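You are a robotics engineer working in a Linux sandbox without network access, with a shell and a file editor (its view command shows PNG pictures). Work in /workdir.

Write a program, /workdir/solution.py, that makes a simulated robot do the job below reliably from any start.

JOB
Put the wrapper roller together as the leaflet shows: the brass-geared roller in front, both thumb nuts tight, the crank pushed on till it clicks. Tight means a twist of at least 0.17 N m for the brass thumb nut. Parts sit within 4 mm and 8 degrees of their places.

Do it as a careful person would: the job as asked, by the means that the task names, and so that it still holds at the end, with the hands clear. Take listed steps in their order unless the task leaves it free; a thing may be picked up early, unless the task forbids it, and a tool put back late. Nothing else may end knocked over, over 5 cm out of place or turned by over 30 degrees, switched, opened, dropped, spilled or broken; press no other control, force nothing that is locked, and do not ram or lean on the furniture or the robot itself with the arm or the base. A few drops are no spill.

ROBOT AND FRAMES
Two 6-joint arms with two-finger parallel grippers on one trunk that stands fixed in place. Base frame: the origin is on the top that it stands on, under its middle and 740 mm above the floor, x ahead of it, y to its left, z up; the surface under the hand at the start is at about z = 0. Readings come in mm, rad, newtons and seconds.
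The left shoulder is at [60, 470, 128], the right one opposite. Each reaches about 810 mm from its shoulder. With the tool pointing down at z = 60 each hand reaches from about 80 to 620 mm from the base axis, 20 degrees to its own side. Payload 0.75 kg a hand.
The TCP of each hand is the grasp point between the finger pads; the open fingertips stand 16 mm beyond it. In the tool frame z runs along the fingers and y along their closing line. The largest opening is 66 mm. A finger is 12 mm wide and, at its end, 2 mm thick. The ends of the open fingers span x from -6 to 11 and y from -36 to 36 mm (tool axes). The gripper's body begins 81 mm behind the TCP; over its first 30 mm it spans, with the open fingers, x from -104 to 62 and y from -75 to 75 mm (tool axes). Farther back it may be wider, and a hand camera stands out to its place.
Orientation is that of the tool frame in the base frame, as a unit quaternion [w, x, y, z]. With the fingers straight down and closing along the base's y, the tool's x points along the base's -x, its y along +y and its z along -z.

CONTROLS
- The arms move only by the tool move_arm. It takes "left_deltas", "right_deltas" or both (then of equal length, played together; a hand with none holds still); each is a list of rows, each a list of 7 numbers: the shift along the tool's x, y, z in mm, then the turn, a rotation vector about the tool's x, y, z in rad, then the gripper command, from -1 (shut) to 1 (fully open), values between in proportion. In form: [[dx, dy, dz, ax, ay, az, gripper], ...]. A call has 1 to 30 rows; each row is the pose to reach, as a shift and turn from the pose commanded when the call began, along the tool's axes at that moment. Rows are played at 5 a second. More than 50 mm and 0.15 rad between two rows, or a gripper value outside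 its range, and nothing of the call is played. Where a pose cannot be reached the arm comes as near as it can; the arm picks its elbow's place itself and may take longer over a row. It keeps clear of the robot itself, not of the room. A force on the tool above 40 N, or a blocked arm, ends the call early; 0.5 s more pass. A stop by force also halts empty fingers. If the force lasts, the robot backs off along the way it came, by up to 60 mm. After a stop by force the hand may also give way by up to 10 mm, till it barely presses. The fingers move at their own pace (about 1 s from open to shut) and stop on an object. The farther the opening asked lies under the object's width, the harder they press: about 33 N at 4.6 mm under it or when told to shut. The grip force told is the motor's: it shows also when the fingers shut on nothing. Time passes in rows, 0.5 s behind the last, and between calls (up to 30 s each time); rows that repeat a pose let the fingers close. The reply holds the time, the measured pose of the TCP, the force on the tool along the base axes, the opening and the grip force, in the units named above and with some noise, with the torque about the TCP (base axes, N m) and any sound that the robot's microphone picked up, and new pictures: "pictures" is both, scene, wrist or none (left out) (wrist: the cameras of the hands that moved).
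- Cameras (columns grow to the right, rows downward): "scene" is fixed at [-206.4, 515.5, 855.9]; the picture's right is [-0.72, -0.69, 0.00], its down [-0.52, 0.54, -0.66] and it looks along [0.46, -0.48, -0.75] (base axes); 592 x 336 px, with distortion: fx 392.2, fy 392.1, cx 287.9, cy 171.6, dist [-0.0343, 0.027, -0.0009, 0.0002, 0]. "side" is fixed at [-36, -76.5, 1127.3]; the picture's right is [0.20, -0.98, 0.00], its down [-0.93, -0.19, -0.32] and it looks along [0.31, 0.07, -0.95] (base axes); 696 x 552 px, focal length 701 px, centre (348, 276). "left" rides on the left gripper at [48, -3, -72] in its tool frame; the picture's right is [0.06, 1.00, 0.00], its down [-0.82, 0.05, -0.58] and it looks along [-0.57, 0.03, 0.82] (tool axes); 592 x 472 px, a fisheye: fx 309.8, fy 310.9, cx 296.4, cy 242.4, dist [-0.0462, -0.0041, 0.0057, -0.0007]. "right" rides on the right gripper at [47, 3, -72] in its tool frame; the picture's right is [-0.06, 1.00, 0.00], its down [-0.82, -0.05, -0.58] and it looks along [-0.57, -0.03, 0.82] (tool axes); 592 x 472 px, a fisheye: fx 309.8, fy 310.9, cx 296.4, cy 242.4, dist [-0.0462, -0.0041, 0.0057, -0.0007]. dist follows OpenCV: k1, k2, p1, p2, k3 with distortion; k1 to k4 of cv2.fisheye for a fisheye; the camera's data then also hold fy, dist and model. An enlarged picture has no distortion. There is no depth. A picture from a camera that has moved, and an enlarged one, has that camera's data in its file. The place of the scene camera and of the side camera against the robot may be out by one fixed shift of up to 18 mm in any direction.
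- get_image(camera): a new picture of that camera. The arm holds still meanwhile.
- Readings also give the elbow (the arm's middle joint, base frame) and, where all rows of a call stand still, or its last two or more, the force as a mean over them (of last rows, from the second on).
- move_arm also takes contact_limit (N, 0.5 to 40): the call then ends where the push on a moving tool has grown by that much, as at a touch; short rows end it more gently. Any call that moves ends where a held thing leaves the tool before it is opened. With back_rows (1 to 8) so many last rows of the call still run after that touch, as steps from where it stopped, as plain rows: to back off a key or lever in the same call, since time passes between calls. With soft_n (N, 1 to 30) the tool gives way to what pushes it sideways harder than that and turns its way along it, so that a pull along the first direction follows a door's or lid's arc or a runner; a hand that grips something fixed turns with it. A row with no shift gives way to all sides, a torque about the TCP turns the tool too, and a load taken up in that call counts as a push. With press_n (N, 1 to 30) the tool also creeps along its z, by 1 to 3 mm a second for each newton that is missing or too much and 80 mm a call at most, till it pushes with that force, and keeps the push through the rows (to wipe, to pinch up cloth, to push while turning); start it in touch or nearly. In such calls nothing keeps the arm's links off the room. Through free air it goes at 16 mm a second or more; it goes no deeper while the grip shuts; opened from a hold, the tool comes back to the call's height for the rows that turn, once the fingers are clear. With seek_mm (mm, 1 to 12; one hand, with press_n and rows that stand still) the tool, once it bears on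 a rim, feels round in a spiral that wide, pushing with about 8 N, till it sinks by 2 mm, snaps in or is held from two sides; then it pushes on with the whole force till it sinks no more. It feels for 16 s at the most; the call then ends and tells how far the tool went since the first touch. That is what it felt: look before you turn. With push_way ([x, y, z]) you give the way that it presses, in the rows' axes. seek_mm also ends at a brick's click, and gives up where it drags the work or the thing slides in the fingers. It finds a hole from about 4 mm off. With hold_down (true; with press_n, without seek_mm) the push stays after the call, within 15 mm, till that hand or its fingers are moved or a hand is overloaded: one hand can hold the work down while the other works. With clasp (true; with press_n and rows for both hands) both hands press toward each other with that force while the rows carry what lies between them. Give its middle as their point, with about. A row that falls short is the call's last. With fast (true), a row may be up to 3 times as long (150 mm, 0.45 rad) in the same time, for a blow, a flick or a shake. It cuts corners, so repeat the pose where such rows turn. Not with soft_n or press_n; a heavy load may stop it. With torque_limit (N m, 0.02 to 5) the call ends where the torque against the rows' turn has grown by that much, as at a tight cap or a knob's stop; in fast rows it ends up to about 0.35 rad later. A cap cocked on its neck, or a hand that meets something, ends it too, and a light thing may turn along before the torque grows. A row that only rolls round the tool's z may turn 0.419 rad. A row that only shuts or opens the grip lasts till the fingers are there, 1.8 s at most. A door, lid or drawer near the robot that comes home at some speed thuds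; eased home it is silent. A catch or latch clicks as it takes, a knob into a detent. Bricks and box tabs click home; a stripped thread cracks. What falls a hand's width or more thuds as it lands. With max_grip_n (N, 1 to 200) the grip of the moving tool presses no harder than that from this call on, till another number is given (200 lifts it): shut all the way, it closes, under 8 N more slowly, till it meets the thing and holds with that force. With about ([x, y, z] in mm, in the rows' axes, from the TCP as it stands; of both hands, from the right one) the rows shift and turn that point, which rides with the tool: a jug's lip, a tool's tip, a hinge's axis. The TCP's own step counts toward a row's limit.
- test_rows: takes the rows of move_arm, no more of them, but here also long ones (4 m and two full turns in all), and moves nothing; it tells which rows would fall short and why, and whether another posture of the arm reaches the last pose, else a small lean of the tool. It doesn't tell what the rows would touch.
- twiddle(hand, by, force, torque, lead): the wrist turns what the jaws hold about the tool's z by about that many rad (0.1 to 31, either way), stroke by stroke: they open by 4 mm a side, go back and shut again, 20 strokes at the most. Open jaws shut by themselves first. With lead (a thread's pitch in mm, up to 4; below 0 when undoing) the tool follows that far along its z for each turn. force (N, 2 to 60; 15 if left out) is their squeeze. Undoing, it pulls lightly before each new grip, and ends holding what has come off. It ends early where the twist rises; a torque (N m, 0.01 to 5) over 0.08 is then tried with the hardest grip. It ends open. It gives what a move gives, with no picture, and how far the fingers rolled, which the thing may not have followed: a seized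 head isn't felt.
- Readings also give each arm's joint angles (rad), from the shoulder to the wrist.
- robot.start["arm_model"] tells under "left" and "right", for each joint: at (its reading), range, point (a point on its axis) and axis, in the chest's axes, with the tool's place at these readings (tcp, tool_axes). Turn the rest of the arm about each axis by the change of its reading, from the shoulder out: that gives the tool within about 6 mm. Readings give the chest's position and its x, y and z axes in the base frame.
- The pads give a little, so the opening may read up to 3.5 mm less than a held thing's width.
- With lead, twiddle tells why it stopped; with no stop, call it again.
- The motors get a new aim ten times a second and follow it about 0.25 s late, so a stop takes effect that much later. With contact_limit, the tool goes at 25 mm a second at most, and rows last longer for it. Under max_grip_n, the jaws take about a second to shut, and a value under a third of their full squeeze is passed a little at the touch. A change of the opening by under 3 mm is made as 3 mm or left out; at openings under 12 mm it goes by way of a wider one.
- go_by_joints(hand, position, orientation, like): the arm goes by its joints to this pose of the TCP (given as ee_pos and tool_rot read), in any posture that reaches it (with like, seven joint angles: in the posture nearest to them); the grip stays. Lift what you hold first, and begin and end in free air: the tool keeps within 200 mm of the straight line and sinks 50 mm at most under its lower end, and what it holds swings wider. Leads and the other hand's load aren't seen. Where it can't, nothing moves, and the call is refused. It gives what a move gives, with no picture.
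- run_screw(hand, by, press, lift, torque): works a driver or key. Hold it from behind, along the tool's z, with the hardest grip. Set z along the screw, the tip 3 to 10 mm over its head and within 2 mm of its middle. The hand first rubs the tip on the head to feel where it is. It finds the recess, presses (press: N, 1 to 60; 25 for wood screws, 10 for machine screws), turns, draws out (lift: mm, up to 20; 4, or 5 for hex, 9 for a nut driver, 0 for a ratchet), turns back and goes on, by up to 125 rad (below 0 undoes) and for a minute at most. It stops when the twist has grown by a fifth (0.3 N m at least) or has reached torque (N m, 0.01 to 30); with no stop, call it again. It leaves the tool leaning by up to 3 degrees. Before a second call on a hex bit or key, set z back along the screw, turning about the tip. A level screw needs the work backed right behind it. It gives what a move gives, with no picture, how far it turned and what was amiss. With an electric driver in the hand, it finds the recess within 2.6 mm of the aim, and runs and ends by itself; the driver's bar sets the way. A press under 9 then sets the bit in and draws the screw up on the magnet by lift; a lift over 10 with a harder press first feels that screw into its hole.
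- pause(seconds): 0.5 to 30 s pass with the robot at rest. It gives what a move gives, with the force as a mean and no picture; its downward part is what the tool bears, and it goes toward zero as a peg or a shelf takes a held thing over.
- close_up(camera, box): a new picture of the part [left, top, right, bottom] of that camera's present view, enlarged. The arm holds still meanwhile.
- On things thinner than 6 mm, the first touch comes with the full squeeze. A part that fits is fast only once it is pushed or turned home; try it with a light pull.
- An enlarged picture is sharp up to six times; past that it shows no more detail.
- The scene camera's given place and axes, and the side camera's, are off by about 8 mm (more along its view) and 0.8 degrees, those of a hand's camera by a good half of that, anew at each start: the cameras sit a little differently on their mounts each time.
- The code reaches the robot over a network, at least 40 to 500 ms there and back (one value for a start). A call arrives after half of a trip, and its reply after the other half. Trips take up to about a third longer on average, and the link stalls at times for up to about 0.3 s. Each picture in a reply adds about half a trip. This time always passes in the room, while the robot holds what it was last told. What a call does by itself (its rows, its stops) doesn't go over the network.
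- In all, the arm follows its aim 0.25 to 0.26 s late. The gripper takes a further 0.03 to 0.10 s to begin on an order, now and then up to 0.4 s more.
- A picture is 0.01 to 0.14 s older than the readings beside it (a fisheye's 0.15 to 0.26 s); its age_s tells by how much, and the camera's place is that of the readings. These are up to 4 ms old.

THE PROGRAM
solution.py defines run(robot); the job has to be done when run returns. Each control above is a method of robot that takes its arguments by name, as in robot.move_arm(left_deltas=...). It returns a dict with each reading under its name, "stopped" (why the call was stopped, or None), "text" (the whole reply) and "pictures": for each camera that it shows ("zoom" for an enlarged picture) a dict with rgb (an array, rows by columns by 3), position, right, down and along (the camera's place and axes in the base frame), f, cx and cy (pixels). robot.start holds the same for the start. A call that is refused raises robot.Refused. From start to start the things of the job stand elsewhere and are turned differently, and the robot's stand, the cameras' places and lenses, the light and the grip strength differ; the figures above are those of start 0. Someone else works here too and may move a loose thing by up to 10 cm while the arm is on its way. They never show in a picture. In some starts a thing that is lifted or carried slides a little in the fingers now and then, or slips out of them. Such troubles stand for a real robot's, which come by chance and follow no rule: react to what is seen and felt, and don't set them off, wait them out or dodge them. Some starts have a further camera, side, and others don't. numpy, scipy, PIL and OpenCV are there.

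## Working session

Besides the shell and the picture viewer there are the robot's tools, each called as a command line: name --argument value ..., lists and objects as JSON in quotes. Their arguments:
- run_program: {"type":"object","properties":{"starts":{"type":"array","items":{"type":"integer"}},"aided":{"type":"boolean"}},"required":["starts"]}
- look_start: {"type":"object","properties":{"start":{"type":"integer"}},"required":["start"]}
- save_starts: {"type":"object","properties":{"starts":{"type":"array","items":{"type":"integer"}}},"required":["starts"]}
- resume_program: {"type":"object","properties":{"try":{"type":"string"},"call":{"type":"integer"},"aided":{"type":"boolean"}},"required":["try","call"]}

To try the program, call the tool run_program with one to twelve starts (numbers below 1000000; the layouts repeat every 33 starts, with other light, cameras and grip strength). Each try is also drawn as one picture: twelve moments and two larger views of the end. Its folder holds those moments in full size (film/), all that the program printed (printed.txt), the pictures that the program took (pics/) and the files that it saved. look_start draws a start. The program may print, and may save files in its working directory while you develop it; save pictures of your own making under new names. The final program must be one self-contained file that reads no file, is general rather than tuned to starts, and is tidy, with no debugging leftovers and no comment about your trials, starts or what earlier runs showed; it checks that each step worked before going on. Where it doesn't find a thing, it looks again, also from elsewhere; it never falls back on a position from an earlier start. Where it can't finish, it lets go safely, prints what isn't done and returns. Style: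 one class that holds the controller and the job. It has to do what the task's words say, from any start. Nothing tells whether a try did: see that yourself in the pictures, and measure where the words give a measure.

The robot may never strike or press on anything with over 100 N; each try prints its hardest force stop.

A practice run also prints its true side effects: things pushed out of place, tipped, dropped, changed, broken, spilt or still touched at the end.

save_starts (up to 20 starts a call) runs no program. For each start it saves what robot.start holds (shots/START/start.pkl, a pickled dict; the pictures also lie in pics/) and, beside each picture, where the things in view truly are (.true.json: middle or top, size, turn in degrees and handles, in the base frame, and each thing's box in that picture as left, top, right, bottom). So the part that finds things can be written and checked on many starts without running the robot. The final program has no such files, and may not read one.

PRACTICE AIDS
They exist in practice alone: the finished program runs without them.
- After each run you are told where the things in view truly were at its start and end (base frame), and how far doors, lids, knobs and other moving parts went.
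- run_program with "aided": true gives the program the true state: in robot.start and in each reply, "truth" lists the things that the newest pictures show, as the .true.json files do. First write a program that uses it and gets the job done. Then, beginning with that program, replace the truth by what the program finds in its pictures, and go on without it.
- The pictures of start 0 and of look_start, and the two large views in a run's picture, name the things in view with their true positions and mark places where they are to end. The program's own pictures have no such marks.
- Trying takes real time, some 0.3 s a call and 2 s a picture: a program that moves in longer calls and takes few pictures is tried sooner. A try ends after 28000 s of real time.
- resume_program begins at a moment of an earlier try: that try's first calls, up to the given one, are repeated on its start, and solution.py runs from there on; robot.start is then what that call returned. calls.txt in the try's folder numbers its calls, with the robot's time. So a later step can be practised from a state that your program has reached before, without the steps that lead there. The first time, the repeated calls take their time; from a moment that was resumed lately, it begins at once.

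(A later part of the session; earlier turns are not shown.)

```bash
cd /workdir; ls -la . src tools; wc -l src/* tools/*
```

```text
.:
total 44
drwxr-xr-x  9 agent agent 4096 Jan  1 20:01 .
drwxr-xr-x 22 root  root  4096 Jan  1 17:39 ..
drwxr-xr-x  2 agent agent 4096 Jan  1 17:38 pics
drwxr-xr-x 18 agent agent 4096 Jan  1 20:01 runs
drwxr-xr-x 44 agent agent 4096 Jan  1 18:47 shots
-rw-r--r--  1 agent agent  901 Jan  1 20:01 solution.py
drwxr-xr-x  2 agent agent 4096 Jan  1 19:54 src
drwxr-xr-x  3 agent agent 4096 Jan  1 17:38 start0
drwxr-xr-x  3 agent agent 4096 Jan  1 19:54 tools
drwxr-xr-x  2 agent agent 4096 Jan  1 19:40 v

src:
total 72
drwxr-xr-x 2 agent agent  4096 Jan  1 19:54 .
drwxr-xr-x 9 agent agent  4096 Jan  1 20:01 ..
-rw-r--r-- 1 agent agent  7557 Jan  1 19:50 a_geometry.py
-rw-r--r-- 1 agent agent  9526 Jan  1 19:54 b_parts.py
-rw-r--r-- 1 agent agent 10959 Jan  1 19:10 c_vision.py
-rw-r--r-- 1 agent agent  7964 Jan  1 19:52 c_wsearch.py
-rw-r--r-- 1 agent agent  4949 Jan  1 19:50 d_arm.py
-rw-r--r-- 1 agent agent 13990 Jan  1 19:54 e_control.py

tools:
total 48
drwxr-xr-x 3 agent agent 4096 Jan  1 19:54 .
drwxr-xr-x 9 agent agent 4096 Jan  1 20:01 ..
drwxr-xr-x 2 agent agent 4096 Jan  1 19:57 __pycache__
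-rw-r--r-- 1 agent agent 4316 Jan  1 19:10 dev.py
-rw-r--r-- 1 agent agent 2528 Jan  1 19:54 harness.py
-rw-r--r-- 1 agent agent 1093 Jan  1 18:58 lib.py
-rw-r--r-- 1 agent agent  753 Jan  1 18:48 mont.py
-rw-r--r-- 1 agent agent 2084 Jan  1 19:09 params.py
-rw-r--r-- 1 agent agent 3284 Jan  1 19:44 parts_param.py
-rw-r--r-- 1 agent agent 2993 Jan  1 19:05 shapefit.py
-rw-r--r-- 1 agent agent  319 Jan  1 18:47 truth.py
    185 src/a_geometry.py
    172 src/b_parts.py
    208 src/c_vision.py
    136 src/c_wsearch.py
    101 src/d_arm.py
    273 src/e_control.py
      0 tools/__pycache__
     80 tools/dev.py
     37 tools/harness.py
     18 tools/lib.py
     13 tools/mont.py
     35 tools/params.py
     53 tools/parts_param.py
     46 tools/shapefit.py
      9 tools/truth.py
   1366 totalwc: tools/__pycache__: Is a directory
```

```bash
cd /workdir; cat src/a_geometry.py src/b_parts.py
```

```text
import functools
import itertools
from types import SimpleNamespace

import cv2
import numpy as np
from scipy.linalg import block_diag
from scipy.spatial import ConvexHull
from scipy.spatial.transform import Rotation

# ---------------------------------------------------------------- poses (4 x 4, mm and rad)

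X, Y, Z = np.eye(3)
DEG = np.pi / 180


def unit(v):
    v = np.asarray(v, float)
    return v / (np.linalg.norm(v, axis=-1, keepdims=True) + 1e-12)


def turn(vector):
    return cv2.Rodrigues(np.asarray(vector, float))[0]


def turn_of(matrix):
    return Rotation.from_matrix(matrix).as_rotvec()


def pose(place=(0, 0, 0), axes=np.eye(3)):
    m = np.eye(4)
    m[:3, :3], m[:3, 3] = axes, place
    return m


def inverse(m):
    return pose(-m[:3, :3].T @ m[:3, 3], m[:3, :3].T)


def apply(m, points):
    return np.asarray(points, float) @ m[:3, :3].T + m[:3, 3]


def moved(m, shift):
    return pose(m[:3, 3] + shift, m[:3, :3])


def step(twist):
    return pose(twist[:3], turn(twist[3:]))


def twist_of(m):
    return np.r_[m[:3, 3], turn_of(m[:3, :3])]


def adjoint(m):
    axes = m[:3, :3]
    return np.block([[axes, np.cross(m[:3, 3], axes.T).T], [np.zeros((3, 3)), axes]])


def spread(mm, degrees):
    """Covariance of a pose from its standard deviations along and about its own axes."""
    return np.diag(np.r_[np.ones(3) * mm, np.ones(3) * degrees * DEG] ** 2)


# ---------------------------------------------------------------- shapes: unions of convex solids

def box(xs, ys, zs):
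    return np.array(list(itertools.product(xs, ys, zs)), float)


def prism(profile, ys):
    """A convex (x, z) profile drawn out along y."""
    return np.array([(x, y, z) for x, z in profile for y in ys], float)


def ring(axis, at, radius, centre=(0, 0, 0), sides=32):
    angle = np.arange(sides) * 2 * np.pi / sides
    points = np.c_[np.full(sides, at), radius * np.cos(angle), radius * np.sin(angle)]
    return np.roll(points, axis, axis=1) + centre


def barrel(axis, profile, centre=(0, 0, 0), sides=32):
    """A convex solid of revolution from (place along the axis, radius) pairs."""
    return np.vstack([ring(axis, at, radius, centre, sides) for at, radius in profile])


def rounded(x, y, radius, z):
    """Corners of a level rectangle with rounded corners."""
    angle = np.concatenate([np.linspace(k, k + 1, 5) for k in range(4)]) * np.pi / 2
    centres = np.repeat([(1, 1), (-1, 1), (-1, -1), (1, -1)], 5, axis=0) * (x - radius, y - radius)
    return np.c_[centres + radius * np.c_[np.cos(angle), np.sin(angle)], np.full(20, z)]


def depth_in(form, points):
    """How deep each point lies in the shape; below zero outside."""
    heights = points @ form.planes[:, :3].T + form.planes[:, 3]
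    return -np.maximum.reduceat(heights, form.starts, axis=1).min(axis=1)


def shape(solids, marks=(), colour=None, pitch=1.5):
    """Planes for hiding and collision, and points along the visible edges for fitting.

    marks are (closed loop, face normal) pairs for the rims of holes."""
    planes, edges, corners = [], [], []
    for points in solids:
        hull, first = ConvexHull(points), sum(map(len, corners))
        normals = hull.equations[:, :3]
        planes.append(np.unique(hull.equations.round(5), axis=0))
        corners.append(points)
        for face, k in np.ndindex(hull.neighbors.shape):
            other = hull.neighbors[face, k]
            if other > face and normals[face] @ normals[other] < 0.9999:
                edges.append((*(np.delete(hull.simplices[face], k) + first), normals[face], normals[other]))
    solid_corners = np.vstack(corners)
    for loop, normal in marks:
        first = sum(map(len, corners))
        corners.append(loop)
        edges += [(first + k, first + (k + 1) % len(loop), normal, normal) for k in range(len(loop))]
    form = SimpleNamespace(planes=np.vstack(planes), starts=np.cumsum([0] + [len(p) for p in planes[:-1]]),
                           corners=solid_corners, low=solid_corners.min(axis=0), high=solid_corners.max(axis=0),
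                           solids=solids, colour=colour, vertices=np.vstack(corners))
    tail, head, one, two = (np.array(column) for column in zip(*edges))
    span = form.vertices[head] - form.vertices[tail]
    length = np.linalg.norm(span, axis=1)
    count = np.maximum(1, np.round(length / pitch)).astype(int)
    edge = np.repeat(np.arange(len(count)), count)
    share = np.concatenate([(np.arange(n) + 0.5) / n for n in count])
    points = form.vertices[tail[edge]] + span[edge] * share[:, None]
    one, two = one[edge].astype(float), two[edge].astype(float)
    cosine = np.sum(one * two, axis=1, keepdims=True)
    into_one, into_two = unit(one * cosine - two), unit(two * cosine - one)
    hidden_one = depth_in(form, points + 0.3 * into_one + 0.05 * one) > 0
    hidden_two = depth_in(form, points + 0.3 * into_two + 0.05 * two) > 0
    bare = np.where(hidden_one[:, None], two, one)
    beyond = points - 0.3 * np.where(hidden_one[:, None], into_two, into_one)
    joint = hidden_one | hidden_two
    crease = depth_in(form, beyond + 0.1 * bare) > 0
    keep = ~joint | (crease & ~(hidden_one & hidden_two))
    form.smooth = ((cosine[:, 0] > 0.93) & (cosine[:, 0] < 0.99999))[keep]
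    form.one = np.where(joint[:, None], bare, one)[keep]
    form.two = np.where(joint[:, None], bare, two)[keep]
    form.points, form.along, form.length = points[keep], unit(span)[edge][keep], (length / count)[edge][keep]
    form.rank = np.arange(keep.sum()) * 0.618034 % 1
    form.probes = np.vstack([solid_corners, form.points[form.rank * 4 < form.length]])
    form.centre, form.radius = (form.low + form.high) / 2, np.linalg.norm(form.high - form.low) / 2
    form.link = (tail[edge][keep], head[edge][keep], share[keep])  # DEV
    return form


def first_hit(form, origin, rays):
    """Distance along each unit ray to where it enters the shape; infinite for a miss."""
    with np.errstate(divide='ignore', invalid='ignore'):
        a, b = (form.low - origin) / rays, (form.high - origin) / rays
        near = np.minimum(a, b).max(axis=1) < np.maximum(a, b).min(axis=1)
        slope = (rays[near] @ form.planes[:, :3].T).astype(np.float32)
        reach = (-(form.planes[:, :3] @ origin + form.planes[:, 3] + 0.04)).astype(np.float32) / slope
    enter = np.maximum.reduceat(np.where(slope < 0, reach, -np.inf), form.starts, axis=1)
    leave = np.minimum.reduceat(np.where(slope >= 0, reach, np.inf), form.starts, axis=1)
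    distance = np.full(len(rays), np.inf)
    distance[near] = np.where((enter < leave) & (enter > 0), enter, np.inf).min(axis=1, initial=np.inf)
    return distance




def clearance(bodies, others, enough=20.0):
    """The least gap between two lists of (shape, pose) pairs, counted up to enough; below zero where they overlap."""
    least = enough
    for (form, place), (other, there) in itertools.product(bodies, others):
        if np.linalg.norm(apply(place, form.centre) - apply(there, other.centre)) > form.radius + other.radius + least:
            continue
        seen = inverse(there) @ place
        for source, solid, shift in ((form, other, seen), (other, form, inverse(seen))):
            points = apply(shift, source.probes)
            points = points[np.all((points > solid.low - least) & (points < solid.high + least), axis=1)]
            if len(points):
                least = min(least, -depth_in(solid, points).max())
        if least < 0:
            break
    return least


def lowest(form, place):
    return apply(place, form.corners)[:, 2].min()


# ---------------------------------------------------------------- the frame, the board and the hand (mm)

BOARD_TOP, FRAME_FLOOR, CHEEK_TOP, STUD_TOP = 8.0, 18.0, 121.0, 146.0
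STUD_Y, ROLLER_X, ROLLER_Z, BAR_X = 90.0, 15.6, 96.0, 38.1
FINGER_TIP, PAD_X, WIDEST = 16.0, 3.0, 66.0
BOTH = (1, -1)


def frame_solids():
    solids = [box((-65, 65), (-110, 138), (BOARD_TOP, FRAME_FLOOR)), box((-49, 49), (129, 134.3), (FRAME_FLOOR, 33.7))]
    for s in BOTH:
        ys = (s * 78.1, s * 102.1)
        solids.append(prism([(-60, FRAME_FLOOR), (60, FRAME_FLOOR), (52.1, 88), (-52.1, 88)], ys))
        for a, b in ((-52.1, -42.7), (-33.5, -21.1), (-10.2, 10.2), (21.1, 33.5), (42.7, 52.1)):
            solids.append(prism([(a, 88), (b, 88), (b, CHEEK_TOP - 3.3), (b - 1.8, CHEEK_TOP), (a + 1.8, CHEEK_TOP),
                                 (a, CHEEK_TOP - 3.3)], ys))
        solids += [box((t * 10.2, t * 21.1), ys, (88, 91)) for t in BOTH]
        solids.append(box((s * 52, s * 56.5), (-50, 50), (FRAME_FLOOR, 22.5)))
        solids.append(box((s * 43.2, s * 47.8), (102.1, 130), (FRAME_FLOOR, 30.3)))
    return solids


def holder_solids():
    """The pairs of low posts on the board that keep bars and rollers."""
    rows = [(x, -290, 70, 5, 22) for x in (55, 100)] + [(x, 285, 50, 16, 18) for x in (5, 75)]
    return [box((x + s * near, x + s * (near + 6)), (y + t * apart - 6, y + t * apart + 6), (BOARD_TOP, top))
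            for x, y, apart, near, top in rows for s in BOTH for t in BOTH]


def finger_solids(side):
    """The tapering end of a finger, then the rest of it."""
    neck = box((-19.1, 18.85), (4.15, 24), (-36,))
    solids = [np.vstack([box((-1.3, 8.7), (-0.6, 0.6), (FINGER_TIP,)), neck]),
              barrel(1, [(4.5, 13), (27, 13)], (16, 0, -47), 12),
              np.vstack([neck, box((-28, 20), (6, 28), (-60,)), box((-20, 20), (7, 28), (-76,))])]
    return [solid * (1, side, 1) for solid in solids]


def finger_place(side, gap):
    return pose((0, side * (gap / 2 - 0.5), 0))


FRAME = shape(frame_solids(), colour='red')
STUDS = shape([barrel(2, [(CHEEK_TOP, 3), (STUD_TOP, 3)], (0, s * STUD_Y, 0), 20) for s in BOTH])
BOARD = shape([box((-185, 125), (-420, 420), (0, BOARD_TOP))], colour='green', pitch=3)
HOLDERS = shape(holder_solids(), pitch=4)
LEAFLET = shape([prism([(123, 0), (330, 0), (240, 270), (205, 270)], (-230, 290))], pitch=15)
FINGER_ENDS = {side: shape(finger_solids(side)[:1], colour='dark', pitch=0.7) for side in BOTH}
FINGER_ROOTS = {side: shape(finger_solids(side)[1:], pitch=4) for side in BOTH}
RAIL = shape([box((-20, 20), (-75, 75), (-104, -75))], pitch=8)
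PALM = shape([*RAIL.solids, box((40, 64), (-25, 25), (-95, -70)),
              box((0, 62), (-25, 25), (-115, -85)), box((-108, 0), (-22, 22), (-146, -102)),
              box((-35, 35), (-35, 35), (-225, -100))], pitch=8)


def hand_bodies(tool, gap):
    fingers = [(forms[side], tool @ finger_place(side, gap)) for forms in (FINGER_ENDS, FINGER_ROOTS) for side in BOTH]
    return fingers + [(PALM, tool)]


# ---------------------------------------------------------------- the parts, each in the axes it has when assembled

HALF_TURNS = [pose(axes=turn(axis * np.pi)) for axis in (0 * Z, Z, X, Y)]


def grasps(point, closing, toward, depth, width, leans, cost=0.0):
    """Tool poses on a part: the fingertips go depth beyond point, leaning by so many degrees about the closing line."""
    found = []
    for lean, side in itertools.product(leans, BOTH):
        z, y = turn(unit(closing) * lean * DEG) @ unit(toward), side * unit(closing)
        x = np.cross(y, z)
        tip = point + unit(toward) * (depth - 5 * abs(np.sin(lean * DEG)))
        found.append(SimpleNamespace(tool=pose(tip - FINGER_TIP * z - PAD_X * x, np.c_[x, y, z]), width=width,
                                     cost=cost + abs(lean) / 40))
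    return found


def fan(most, stride=15):
    return np.arange(-most, most + 1, stride)


def kind(name, form, holds, goals, alike, tumbles=(), entry=25.0, drop=0.0, spin=None, tints=None, way=-Z):
    """A sort of part.

    alike are the turns that leave it as it was, spin is the axis of a round one, and tumbles are the turns by which it
    may come to rest. tints are the colours of its solids. It goes to its goal along way for entry mm and is let go
    drop mm short of it."""
    holds = [SimpleNamespace(tool=flip @ hold.tool, width=hold.width, cost=hold.cost) for hold in holds for flip in alike]
    rests = [pose(axes=turn(np.asarray(tumble) * DEG)) for tumble in tumbles]
    rests = [moved(rest, -Z * lowest(form, rest)) for rest in rests]
    return SimpleNamespace(name=name, form=form, holds=holds, goals=[pose(goal) for goal in goals], alike=alike,
                           rests=rests, entry=entry, drop=drop, spin=spin, way=way,
                           tints=tints or [form.colour] * len(form.solids))


def pan_kind():
    form = shape([np.vstack([rounded(49.5, 75.5, 7, 19.3), rounded(48.5, 74.5, 7, 0)])])
    holds = [hold for y in (0, 15, -15, 30, -30) for hold in grasps((49, y, 20), X, -Z, 13.5, 2, fan(30, 10), abs(y) / 40)]
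    return kind('pan', form, holds, [(0, 0, FRAME_FLOOR)], HALF_TURNS[:2], [0 * X], entry=112, tints=['pale'])


def bar_kind():
    form = shape([box((-4, 4), (-102, 102), (-15, 15))], colour='pale')
    holds = [hold for y in (0, 20, -20, 40, -40) for hold in grasps((0, y, 15), X, -Z, 19, 8, fan(45), abs(y) / 60)]
    holds += [hold for y in (0, 45, -45, 75, -75) for hold in grasps((4, y, 0), Z, -X, 7, 30, fan(20, 20), 1)]
    return kind('bar', form, holds, [(BAR_X, -1.2, 103), (-BAR_X, -1.2, 103)], HALF_TURNS, [0 * X, 90 * Y], entry=42)


def roller_kind(name, end, x, gear_colour):
    form = shape([barrel(1, [(-75.5, 14), (-74.5, 15), (74.5, 15), (75.5, 14)]), barrel(1, [(end, 5), (-75.5, 5)], sides=24),
                  barrel(1, [(75.5, 5), (106, 5)], sides=24), barrel(1, [(106, 16), (115, 16)])])
    holds = [hold for y in (5, 20, -10) for hold in grasps((0, y, 0), X, -Z, 5.5, 30, fan(40, 10), abs(y - 5) / 30)]
    return kind(name, form, holds, [(x, 0, ROLLER_Z)], HALF_TURNS[:1], [0 * X], entry=55, drop=22, spin=Y,
                tints=['pale', None, None, gear_colour])


def block_kind():
    legs = [prism([(s * 10.9, 19.2), (s * 20.5, 19.2), (s * 20.5, 1.5), (s * 18.5, 0), (s * 12.9, 0), (s * 10.9, 1.5)],
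                  (-10, 10)) for s in BOTH]
    form = shape([box((-46, 46), (-10, 10), (19.2, 29))] + legs, [(ring(2, 29, 3.7, sides=16), Z)], 'blue')
    holds = [hold for x in (0, 15, -15) for hold in grasps((x, 0, 29), Y, -Z, 9, 20, fan(30), abs(x) / 60)]
    holds += [hold for x in (34, -34) for hold in grasps((x, 10, 24.1), Z, -Y, 15, 10, fan(30), 1)]
    return kind('block', form, holds, [(0, s * STUD_Y, CHEEK_TOP - 19.2) for s in BOTH], HALF_TURNS[:2],
                [0 * X, 90 * X, 180 * X], entry=32)


def nut_kind():
    form = shape([barrel(2, [(5, 11.6), (18, 11.6)]), barrel(2, [(0, 7.6), (5, 7.6)])],
                 [(ring(2, 18, 3.1, sides=16), Z)], pitch=1)
    holds = grasps((0, 0, 18), X, -Z, 14, 23, (0,))[:1]
    for hold in holds:
        hold.tool[:2, 3] = 0
    holds += grasps((0, 0, 11), X, -Z, 7, 23, (20, -20, 45, -45, 70, -70), 2)[::2]
    return kind('nut', form, holds, [(0, s * STUD_Y, CHEEK_TOP + 9.8) for s in BOTH],
                [pose(axes=turn(Z * k * 30 * DEG)) for k in range(12)], [0 * X, 90 * X, 180 * X], entry=24, drop=15, spin=Z,
                tints=['yellow', 'yellow'])


def guard_kind():
    form = shape([box((-42, 42), (10, 12), (0, 100)), box((-40, 40), (-12, 10), (98, 100))]
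                 + [box((s * 40, s * 42), (-12, 10), (0, 100)) for s in BOTH], colour='pale')
    holds = [hold for x in (38, -38) for hold in grasps((x, 0, 100), Y, -Z, 9, 24, fan(45))]
    holds += [hold for s in BOTH for hold in grasps((s * 41, -12, 50), X, Y, 16, 2, fan(60), 2)]
    return kind('guard', form, holds, [(0, 115.5, FRAME_FLOOR)], HALF_TURNS[:1], [0 * X, -90 * X, 90 * X], entry=105, drop=12)


def hopper_kind():
    solids = []
    for s in BOTH:
        solids += [box((-47, 47), (s * 73.3, s * 76.5), (8.6, 44)), box((s * 44, s * 47), (-73, 73), (0, 10)),
                   prism([(s * 14.3, 8.6), (s * 17.8, 8.6), (s * 47, 42.4), (s * 43.2, 42.4)], (-73.3, 73.3))]
    slope = unit((29, 0, 33.8))
    holds = [hold for y in (0, 20, -20)
             for hold in grasps((45.1, y, 42.4), np.cross(slope, Y), -slope, 20, 3, fan(45), abs(y) / 40)]
    return kind('hopper', shape(solids, colour='yellow'), holds, [(0, 0, 109.4)], HALF_TURNS[:2], [0 * X, 180 * Y], entry=50)


def crank_kind():
    form = shape([barrel(1, [(-27, 11), (0, 11)]), box((-6.5, 6.5), (-26.7, -22.5), (-61.5, -8)),
                  barrel(1, [(-85, 9), (-84, 10), (-27.7, 10), (-26.7, 9)], (0, 0, -57))])
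    holds = [hold for s in BOTH for hold in grasps((0, -10, 0), Z, s * X, 7, 22, fan(30))]
    return kind('crank', form, holds, [(-ROLLER_X, -104, ROLLER_Z)], HALF_TURNS[:1], [-90 * Y, 90 * Y], entry=32, way=Y,
                tints=['pale', None, 'dark'])


PAN, BAR, BLOCK, NUT, GUARD, HOPPER, CRANK = (make() for make in (pan_kind, bar_kind, block_kind, nut_kind, guard_kind,
                                                                  hopper_kind, crank_kind))
IDLER, DRIVE = roller_kind('idler', -101.5, ROLLER_X, 'dark'), roller_kind('drive roller', -123.5, -ROLLER_X, 'yellow')
STAND = kind('frame', FRAME, [], [], HALF_TURNS[:1], [0 * X])
LEAFLET_ORDER = (PAN, BAR, IDLER, DRIVE, BLOCK, NUT, GUARD, HOPPER, CRANK)
```

```bash
cd /workdir; cat src/c_vision.py src/c_wsearch.py
```

```text
# ---------------------------------------------------------------- pictures

def ramp(value, low, high):
    return np.clip((value - low) / (high - low), 0, 1)


def likeness(colour, rgb):
    """How well pixels suit a part's colour, from 0 to 1."""
    r, g, b = np.moveaxis(np.asarray(rgb, np.float32), -1, 0)
    top = np.maximum(np.maximum(r, g), b)
    if colour == 'red':
        return ramp((r - np.maximum(g, b)) / (r + 12), 0.17, 0.33) * ramp((g - b) / (r + 12), 0.36, 0.22)
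    if colour == 'blue':
        return ramp((b - r) / (b + 12), 0.27, 0.42) * ramp((b - g) / (b + 12), 0.05, 0.15)
    if colour == 'yellow':
        return ramp((np.minimum(r, g) - b) / (top + 12), 0.27, 0.42)
    if colour == 'green':
        return ramp((g - np.maximum(r, b)) / (g + 12), 0.05, 0.13) * ramp(b / (g + 1), 0.3, 0.45)
    if colour == 'pale':
        return ramp((top - np.minimum(np.minimum(r, g), b)) / (top + 12), 0.33, 0.2)
    if colour == 'dark':
        return ramp(top, 90, 55) * ramp(top - np.minimum(np.minimum(r, g), b), 30, 15)
    return np.ones_like(r)


def pixels(view, points):
    """Where points in the camera's own axes show in its picture."""
    x, y, z = np.moveaxis(points, -1, 0)
    k = view.dist
    if view.model == 'fisheye':
        radius = np.hypot(x, y) + 1e-9
        angle = np.arctan2(radius, z)
        scale = angle * np.polyval([k[3], k[2], k[1], k[0], 1], np.minimum(angle, 1.6) ** 2) / radius
        x, y = x * scale, y * scale
    else:
        x, y = x / np.maximum(z, 1e-3), y / np.maximum(z, 1e-3)
        if view.model == 'radial':
            rr = np.minimum(x * x + y * y, 2)
            scale = np.polyval([k[4], k[1], k[0], 1], rr)
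            x, y = (x * scale + 2 * k[2] * x * y + k[3] * (rr + 2 * x * x),
                    y * scale + 2 * k[3] * x * y + k[2] * (rr + 2 * y * y))
    return np.stack([view.f * x + view.cx - 0.5, view.fy * y + view.cy - 0.5], axis=-1)


def in_picture(view, spots, margin=2):
    rows, columns = view.rgb.shape[:2]
    inside = np.all((spots > margin) & (spots < np.array([columns, rows]) - 1 - margin), axis=-1)
    if view.model == 'fisheye':
        inside &= np.hypot(spots[..., 0] - view.cx, spots[..., 1] - view.cy) < 1.02 * view.f
    return inside


def sample(image, spots):
    spots = np.clip(spots, -1e4, 1e4).astype(np.float32)
    return cv2.remap(image, spots[..., 0], spots[..., 1], cv2.INTER_LINEAR, borderMode=cv2.BORDER_REPLICATE)


def camera_in(picture):
    axes = np.c_[picture['right'], picture['down'], picture['along']]
    return pose(picture['position'], Rotation.from_matrix(axes).as_matrix())


def make_view(picture, carrier, mount=np.eye(4), blinds=()):
    """A picture from a camera that sits at mount on carrier; blinds are (shape, pose on the carrier) pairs."""
    rgb = np.asarray(picture['rgb'])
    return SimpleNamespace(rgb=rgb, soft=cv2.GaussianBlur(rgb.astype(np.float32), (0, 0), 0.7), f=picture['f'],
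                           fy=picture.get('fy', picture['f']), cx=picture['cx'], cy=picture['cy'],
                           model=picture.get('model'), dist=picture.get('dist'), carrier=carrier, mount=mount,
                           blinds=blinds, shows=None)


def camera_of(view):
    return view.carrier.pose @ view.mount


def hit_distance(view, rays, things, blinds=True):
    """How far each ray from the camera gets before it meets one of the things or the camera's own hand."""
    eye = camera_of(view)[:3, 3]
    placed = [(thing.form, thing.pose) for thing in things]
    placed += [(form, view.carrier.pose @ place) for form, place in view.blinds if blinds]
    distance = np.full(len(rays), np.inf)
    for form, place in placed:
        distance = np.minimum(distance, first_hit(form, apply(inverse(place), eye), rays @ place[:3, :3]))
    return distance


def visible_edges(view, thing, others, spacing):
    """The edge points of a thing that a view should show, about spacing pixels apart."""
    form, camera = thing.form, camera_of(view)
    eye = apply(inverse(thing.pose), camera[:3, 3])
    distance = np.linalg.norm(form.points - eye, axis=1)
    rays = (form.points - eye) / distance[:, None]
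    front_one, front_two = np.sum(form.one * rays, axis=1) < 0, np.sum(form.two * rays, axis=1) < 0
    outline = front_one != front_two
    across = np.cross(rays, form.along)
    seen_length = np.linalg.norm(across, axis=1) * form.length * view.f / distance
    keep = np.where(form.smooth, outline, front_one | front_two) & (form.rank * spacing < seen_length)
    across = unit(across) * np.where(np.sum(across * (form.one + form.two), axis=1) < 0, -1, 1)[:, None]
    rays, across = rays @ thing.pose[:3, :3].T, across @ thing.pose[:3, :3].T
    keep[keep] = in_picture(view, pixels(view, rays[keep] @ camera[:3, :3]))
    keep[keep] = hit_distance(view, rays[keep], [thing] + others) > distance[keep] - 0.6
    index = np.flatnonzero(keep)
    beside = unit(rays[index] + across[index] * 3 / view.f)
    free = outline[index] & np.isinf(hit_distance(view, beside, [thing], blinds=False))
    return SimpleNamespace(view=view, thing=thing, index=index, rays=rays[index], across=across[index],
                           distance=distance[index], free=free)


def find_edges(edges, reach):
    """Adds to each edge point the best few steps in colour within reach pixels across it."""
    view, axes = edges.view, camera_of(edges.view)[:3, :3]
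    offsets = np.arange(-reach - 3, reach + 4.0)
    rays = (edges.rays[:, None] + edges.across[:, None] * offsets[:, None] / view.f) @ axes
    sideways = (np.cross(edges.rays, edges.across) @ axes)[:, None] * 1.2 / view.f
    spots = pixels(view, rays)
    colours = (sample(view.soft, spots) + sample(view.soft, pixels(view, rays + sideways))
               + sample(view.soft, pixels(view, rays - sideways))) / 3
    change = colours[:, 2:] - colours[:, :-2]
    grey = change.mean(axis=2, keepdims=True)
    change = np.sqrt(grey[..., 0] ** 2 + 3 * np.sum((change - grey) ** 2, axis=2))
    before, here, after = change[:, 1:-3], change[:, 2:-2], change[:, 3:-1]
    contrast = here / (2.5 + 0.04 * colours[:, 3:-3].mean(axis=2))
    weight = ramp(contrast, 0.6, 3) * (here >= before) * (here > after) * in_picture(view, spots[:, 3:-3])
    if edges.thing.form.colour:
        like = likeness(edges.thing.form.colour, colours)
        inner, outer = np.maximum(like[:, 1:-5], like[:, :-6]), np.minimum(like[:, 5:-1], like[:, 6:])
        if edges.thing.form.colour == 'pale':
            weight *= inner
        else:
            weight *= inner * np.where(edges.free[:, None], 1 - 0.9 * outer, 0.6)
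    fine = 0.5 * (before - after) / np.minimum(before - 2 * here + after, -1e-6)
    best = np.argsort(-weight * (1 - 0.3 * np.abs(offsets[3:-3]) / reach), axis=1)[:, :5]
    edges.weight = np.take_along_axis(weight, best, axis=1)
    edges.offset = np.take_along_axis(offsets[3:-3] + np.clip(fine, -0.5, 0.5), best, axis=1)


def edge_slopes(edges, holder):
    """How far each edge point moves across itself, in pixels, as if it rode on a holder that takes a small step."""
    points = camera_of(edges.view)[:3, 3] + edges.rays * edges.distance[:, None]
    across = edges.across @ holder.pose[:3, :3]
    lever = np.cross(apply(inverse(holder.pose), points), across)
    return np.c_[across, lever] * (edges.view.f / edges.distance)[:, None]


def belief(holder, mean, covariance, base=None):
    """What is known of a pose beforehand; with base, of the pose as seen from that other holder."""
    return SimpleNamespace(holder=holder, mean=mean, weight=np.linalg.inv(covariance), base=base)


def fit(views, things, beliefs, reaches=(12, 5, 3), screens=(), spacing=5):
    """Moves every holder that has a belief till the things' edges lie on those in the pictures.

    Leaves with each holder its covariance and what the pictures alone tell of it, and with each thing
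    its support: the share of its outline that was found."""
    holders = list({id(b.holder): b.holder for b in beliefs}.values())
    slot = {id(h): slice(6 * k, 6 * k + 6) for k, h in enumerate(holders)}
    size = 6 * len(holders)
    for reach in reaches:
        known, pull = np.zeros((size, size)), np.zeros(size)
        for b in beliefs:
            seen = b.holder.pose if b.base is None else inverse(b.base.pose) @ b.holder.pose
            slope = np.zeros((6, size))
            slope[:, slot[id(b.holder)]] = np.eye(6)
            if id(b.base) in slot:
                slope[:, slot[id(b.base)]] = -adjoint(inverse(seen))
            known += slope.T @ b.weight @ slope
            pull -= slope.T @ b.weight @ twist_of(inverse(b.mean) @ seen)
        sets = []
        for view, thing in ((view, thing) for view in views for thing in view.shows or things):
            others = [other for other in (*(view.shows or things), *screens) if other is not thing]
            edges = visible_edges(view, thing, others, spacing)
            if len(edges.index):
                find_edges(edges, reach)
                edges.slope = np.zeros((len(edges.index), size))
                for holder, sign in ((thing, 1), (view.carrier, -1)):
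                    if id(holder) in slot:
                        edges.slope[:, slot[id(holder)]] += sign * edge_slopes(edges, holder)
                edges.noise = np.hypot(0.5, 0.25 * view.f / edges.distance)
                sets.append(edges)
        change, told = np.linalg.solve(known, pull), np.zeros((size, size))
        if sets:
            slope, offset, weight, noise = (np.concatenate([getattr(e, name) for e in sets])
                                            for name in ('slope', 'offset', 'weight', 'noise'))
            change = np.zeros(size)
            for blur in np.geomspace(reach / 2, max(reach / 8, 0.5), 10):
                width = np.hypot(blur, noise)
                vote = weight * np.exp(-0.5 * ((offset - (slope @ change)[:, None]) / width[:, None]) ** 2)
                vote /= vote.sum(axis=1, keepdims=True) + 0.15
                firmness = 0.25 / (noise ** 2 + 0.2 * blur ** 2)
                told = (slope.T * vote.sum(axis=1) * firmness) @ slope
                change = np.linalg.solve(known + told, pull + slope.T @ ((vote * offset).sum(axis=1) * firmness))
        for holder in holders:
            holder.pose = holder.pose @ step(change[slot[id(holder)]])
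    covariance = np.linalg.inv(known + told)
    for holder in holders:
        holder.covariance = covariance[slot[id(holder)], slot[id(holder)]]
    for thing in things:
        found = [np.zeros(0)]
        for e in sets:
            if e.thing is thing:
                miss = np.abs(e.offset - (e.slope @ change)[:, None]) / (1 + e.noise[:, None])
                e.found = np.max((miss < 1) * np.minimum(1, 3 * e.weight), axis=1)
                found.append(e.found[e.free])
        found = np.concatenate(found)
        thing.count, thing.support = len(found), found.sum() / (len(found) + 3)
    return sets




# ---------------------------------------------------------------- searching the table for a part

CELL, LEVEL, BEARINGS = 2.5, 4.0, 8


def ground(board, points):
    """Height of the table or the board under points."""
    x, y, _ = np.moveaxis(apply(inverse(board.pose), points), -1, 0)
    return BOARD_TOP * ((x > BOARD.low[0]) & (x < BOARD.high[0]) & (np.abs(y) < BOARD.high[1]))


def free_range(view, screens):
    """For every fourth pixel of a fisheye picture, how far one sees before the hand or a screen is in the way."""
    rows, columns = view.rgb.shape[:2]
    x, y = np.meshgrid((np.arange(0, columns, 4) + 0.5 - view.cx) / view.f, (np.arange(0, rows, 4) + 0.5 - view.cy) / view.fy)
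    angles = np.linspace(0, 1.55, 60)
    radius = np.hypot(x, y) + 1e-9
    angle = np.interp(radius, angles * np.polyval([*view.dist[3::-1], 1], angles ** 2), angles)
    rays = np.dstack([x * np.sin(angle) / radius, y * np.sin(angle) / radius, np.cos(angle)]).reshape(-1, 3)
    distance = hit_distance(view, rays @ camera_of(view)[:3, :3].T, screens).reshape(x.shape)
    return cv2.erode(np.minimum(distance, 2000).astype(np.float32), np.ones((3, 3)))


def search_area(views, board, low, high, screens=()):
    """A grid on the table that the pictures get laid onto, level by level."""
    grid = np.stack(np.meshgrid(np.arange(low[0], high[0], CELL), np.arange(low[1], high[1], CELL), 0.0, indexing='ij'), -1)
    grid = grid[:, :, 0]
    grid[..., 2] = BOARD_TOP if board is None else cv2.blur(ground(board, grid), (17, 17))
    return SimpleNamespace(views=views, ranges=[free_range(view, screens) for view in views], grid=grid, layers={})


def layer(area, level):
    """Maps of one level over the grid: edges by their bearing, and colours; means over the pictures that see there."""
    if level not in area.layers:
        maps, total = {}, np.full(area.grid.shape[:2], 0.03, np.float32)
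        for view, free in zip(area.views, area.ranges):
            points = area.grid + Z * level * LEVEL
            local = apply(inverse(camera_of(view)), points)
            spots, distance = pixels(view, local), np.linalg.norm(local, axis=-1)
            steep = (camera_of(view)[2, 3] - points[..., 2]) / distance
            seen = in_picture(view, spots, 4) & (distance < sample(free, spots / 4))
            weight = (seen * ramp(steep, 0.5, 0.9) * (300 / np.maximum(distance, 200)) ** 2).astype(np.float32)
            flat = sample(view.soft, spots)
            grey = flat.mean(axis=2, keepdims=True)
            channels = np.dstack([grey, 1.7 * (flat - grey)])
            dx, dy = (cv2.Sobel(channels, cv2.CV_32F, *order) / 4 for order in ((0, 1), (1, 0)))
            cosine, sine = np.sum(dx * dx - dy * dy, axis=2), np.sum(2 * dx * dy, axis=2)
            energy = np.hypot(cosine, sine) + 1e-6
            strength = ramp(np.sqrt(energy) / (2.5 + 0.04 * grey[..., 0]), 0.7, 3.5)
            for k in range(BEARINGS):
                agree = (cosine * np.cos(2 * np.pi * k / BEARINGS) + sine * np.sin(2 * np.pi * k / BEARINGS)) / energy
                maps[k] = maps.get(k, 0.01) + weight * (strength * np.maximum(agree, 0) ** 3).astype(np.float32)
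            for colour in ('red', 'blue', 'yellow', 'pale', 'dark'):
                maps[colour] = maps.get(colour, 0.01) + weight * likeness(colour, flat)
            total += weight
        area.layers[level] = {key: np.pad((value / total * 250).astype(np.uint8), 70) for key, value in maps.items()}
    return area.layers[level]


def template(sort, rest):
    """What shows of a resting part from above: points on its upper edges with their bearings, and points by colour."""
    above = make_view(dict(rgb=np.zeros((400, 400, 3)), f=3000, cx=200, cy=200),
                      SimpleNamespace(pose=pose(3000 * Z, turn(np.pi * X))))
    edges = visible_edges(above, SimpleNamespace(form=sort.form, pose=rest), [], sort.form.radius / 12 + 2)
    upper = np.maximum(sort.form.one[edges.index] @ rest[2, :3], sort.form.two[edges.index] @ rest[2, :3]) > 0.05
    upper &= np.abs(sort.form.along[edges.index] @ rest[2, :3]) < 0.9
    lines = np.c_[apply(rest, sort.form.points[edges.index]), np.arctan2(edges.across[:, 1], edges.across[:, 0])][upper]
    corners = apply(rest, sort.form.corners)
    targets = np.random.default_rng(0).uniform(corners.min(axis=0), corners.max(axis=0), (1500, 3))
    eye = apply(inverse(rest), 3000 * Z)
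    rays = unit(apply(inverse(rest), targets) - eye)
    distance = first_hit(sort.form, eye, rays)
    hits = eye + rays[np.isfinite(distance)] * (distance[np.isfinite(distance), None] + 0.1)
    solid = np.maximum.reduceat(hits @ sort.form.planes[:, :3].T + sort.form.planes[:, 3], sort.form.starts, axis=1).argmin(axis=1)
    tint = np.array(sort.tints, object)[solid]
    return lines, {colour: hits[tint == colour][:24] for colour in set(tint) if colour}


def matches(area, sort, most=6):
    """The resting poses at which a part's edges and colours suit the maps best, as (score, pose) pairs."""
    rows, columns = area.grid.shape[:2]

    def mean_at(points, keys):
        total = np.zeros((rows, columns), np.uint16)
        for (x, y, z), key in zip(points, keys):
            i, j = 70 + round(x / CELL), 70 + round(y / CELL)
            total += layer(area, round(z / LEVEL))[key][i:i + rows, j:j + columns]
        return total.astype(np.float32) / (250 * len(points))

    found = []
    for rest in sort.rests:
        lines, tints = template(sort, rest)
        repeats = sum(abs((rest @ flip @ inverse(rest))[2, 2] - 1) < 1e-6 for flip in sort.alike)
        span = 2 * np.pi / repeats
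        yaws = np.linspace(0, span, int(np.ceil(span * np.hypot(lines[:, 0], lines[:, 1]).max() / 5)), endpoint=False)
        best, best_yaw = np.zeros((rows, columns), np.float32), np.zeros((rows, columns))
        for yaw in yaws:
            bearings = np.round((lines[:, 3] + yaw) * BEARINGS / np.pi).astype(int) % BEARINGS
            score = mean_at(lines[:, :3] @ turn(Z * yaw).T, bearings)
            for colour, points in tints.items():
                score *= np.sqrt(mean_at(apply(pose(axes=turn(Z * yaw)) @ rest, points), [colour] * len(points)))
            best_yaw[score > best] = yaw
            best = np.maximum(best, score)
        peaks = np.argwhere((best == cv2.dilate(best, np.ones((9, 9)))) & (best > 0.2))
        found += [(best[i, j], pose(area.grid[i, j], turn(Z * best_yaw[i, j])) @ rest) for i, j in peaks]
    return sorted(found, key=lambda match: -match[0])[:most]


def resting(form, place, board):
    """A belief for a part that lies near place: sure of its height and tilt unless it lies across the board's edge."""
    corners = apply(place, form.corners)
    centre = apply(place, form.centre)
    under = ground(board, centre + (corners - centre) * 1.1)
    level = under.min() == under.max()
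    place = moved(place, Z * ((under[0] if level else BOARD_TOP / 2) - corners[:, 2].min()))
    doubt = spread((4, 4, 0.7), (0.7, 0.7, 6)) if level else spread((4, 4, 4), (8, 8, 6))
    to_part = adjoint(inverse(place) @ pose(centre))
    return place, to_part @ doubt @ to_part.T


def tint_share(views, thing, screens=()):
    """How well the pictures show a part's colours where its upper side is thought to be."""
    centred = moved(thing.pose, -thing.pose[:3, 3])
    shares = []
    for colour, points in template(thing.sort, centred)[1].items():
        points, votes = apply(thing.pose, points), [np.array([0.5])]
        for view in views:
            local = apply(inverse(camera_of(view)), points)
            spots = pixels(view, local)
            reach = hit_distance(view, unit(local) @ camera_of(view)[:3, :3].T, [thing, *screens])
            seen = in_picture(view, spots) & (reach > np.linalg.norm(local, axis=1) - 1.5)
            votes.append(likeness(colour, sample(view.soft, spots[None])[0])[seen])
        shares.append(np.concatenate(votes).mean())
    return min(shares, default=1.0)
```

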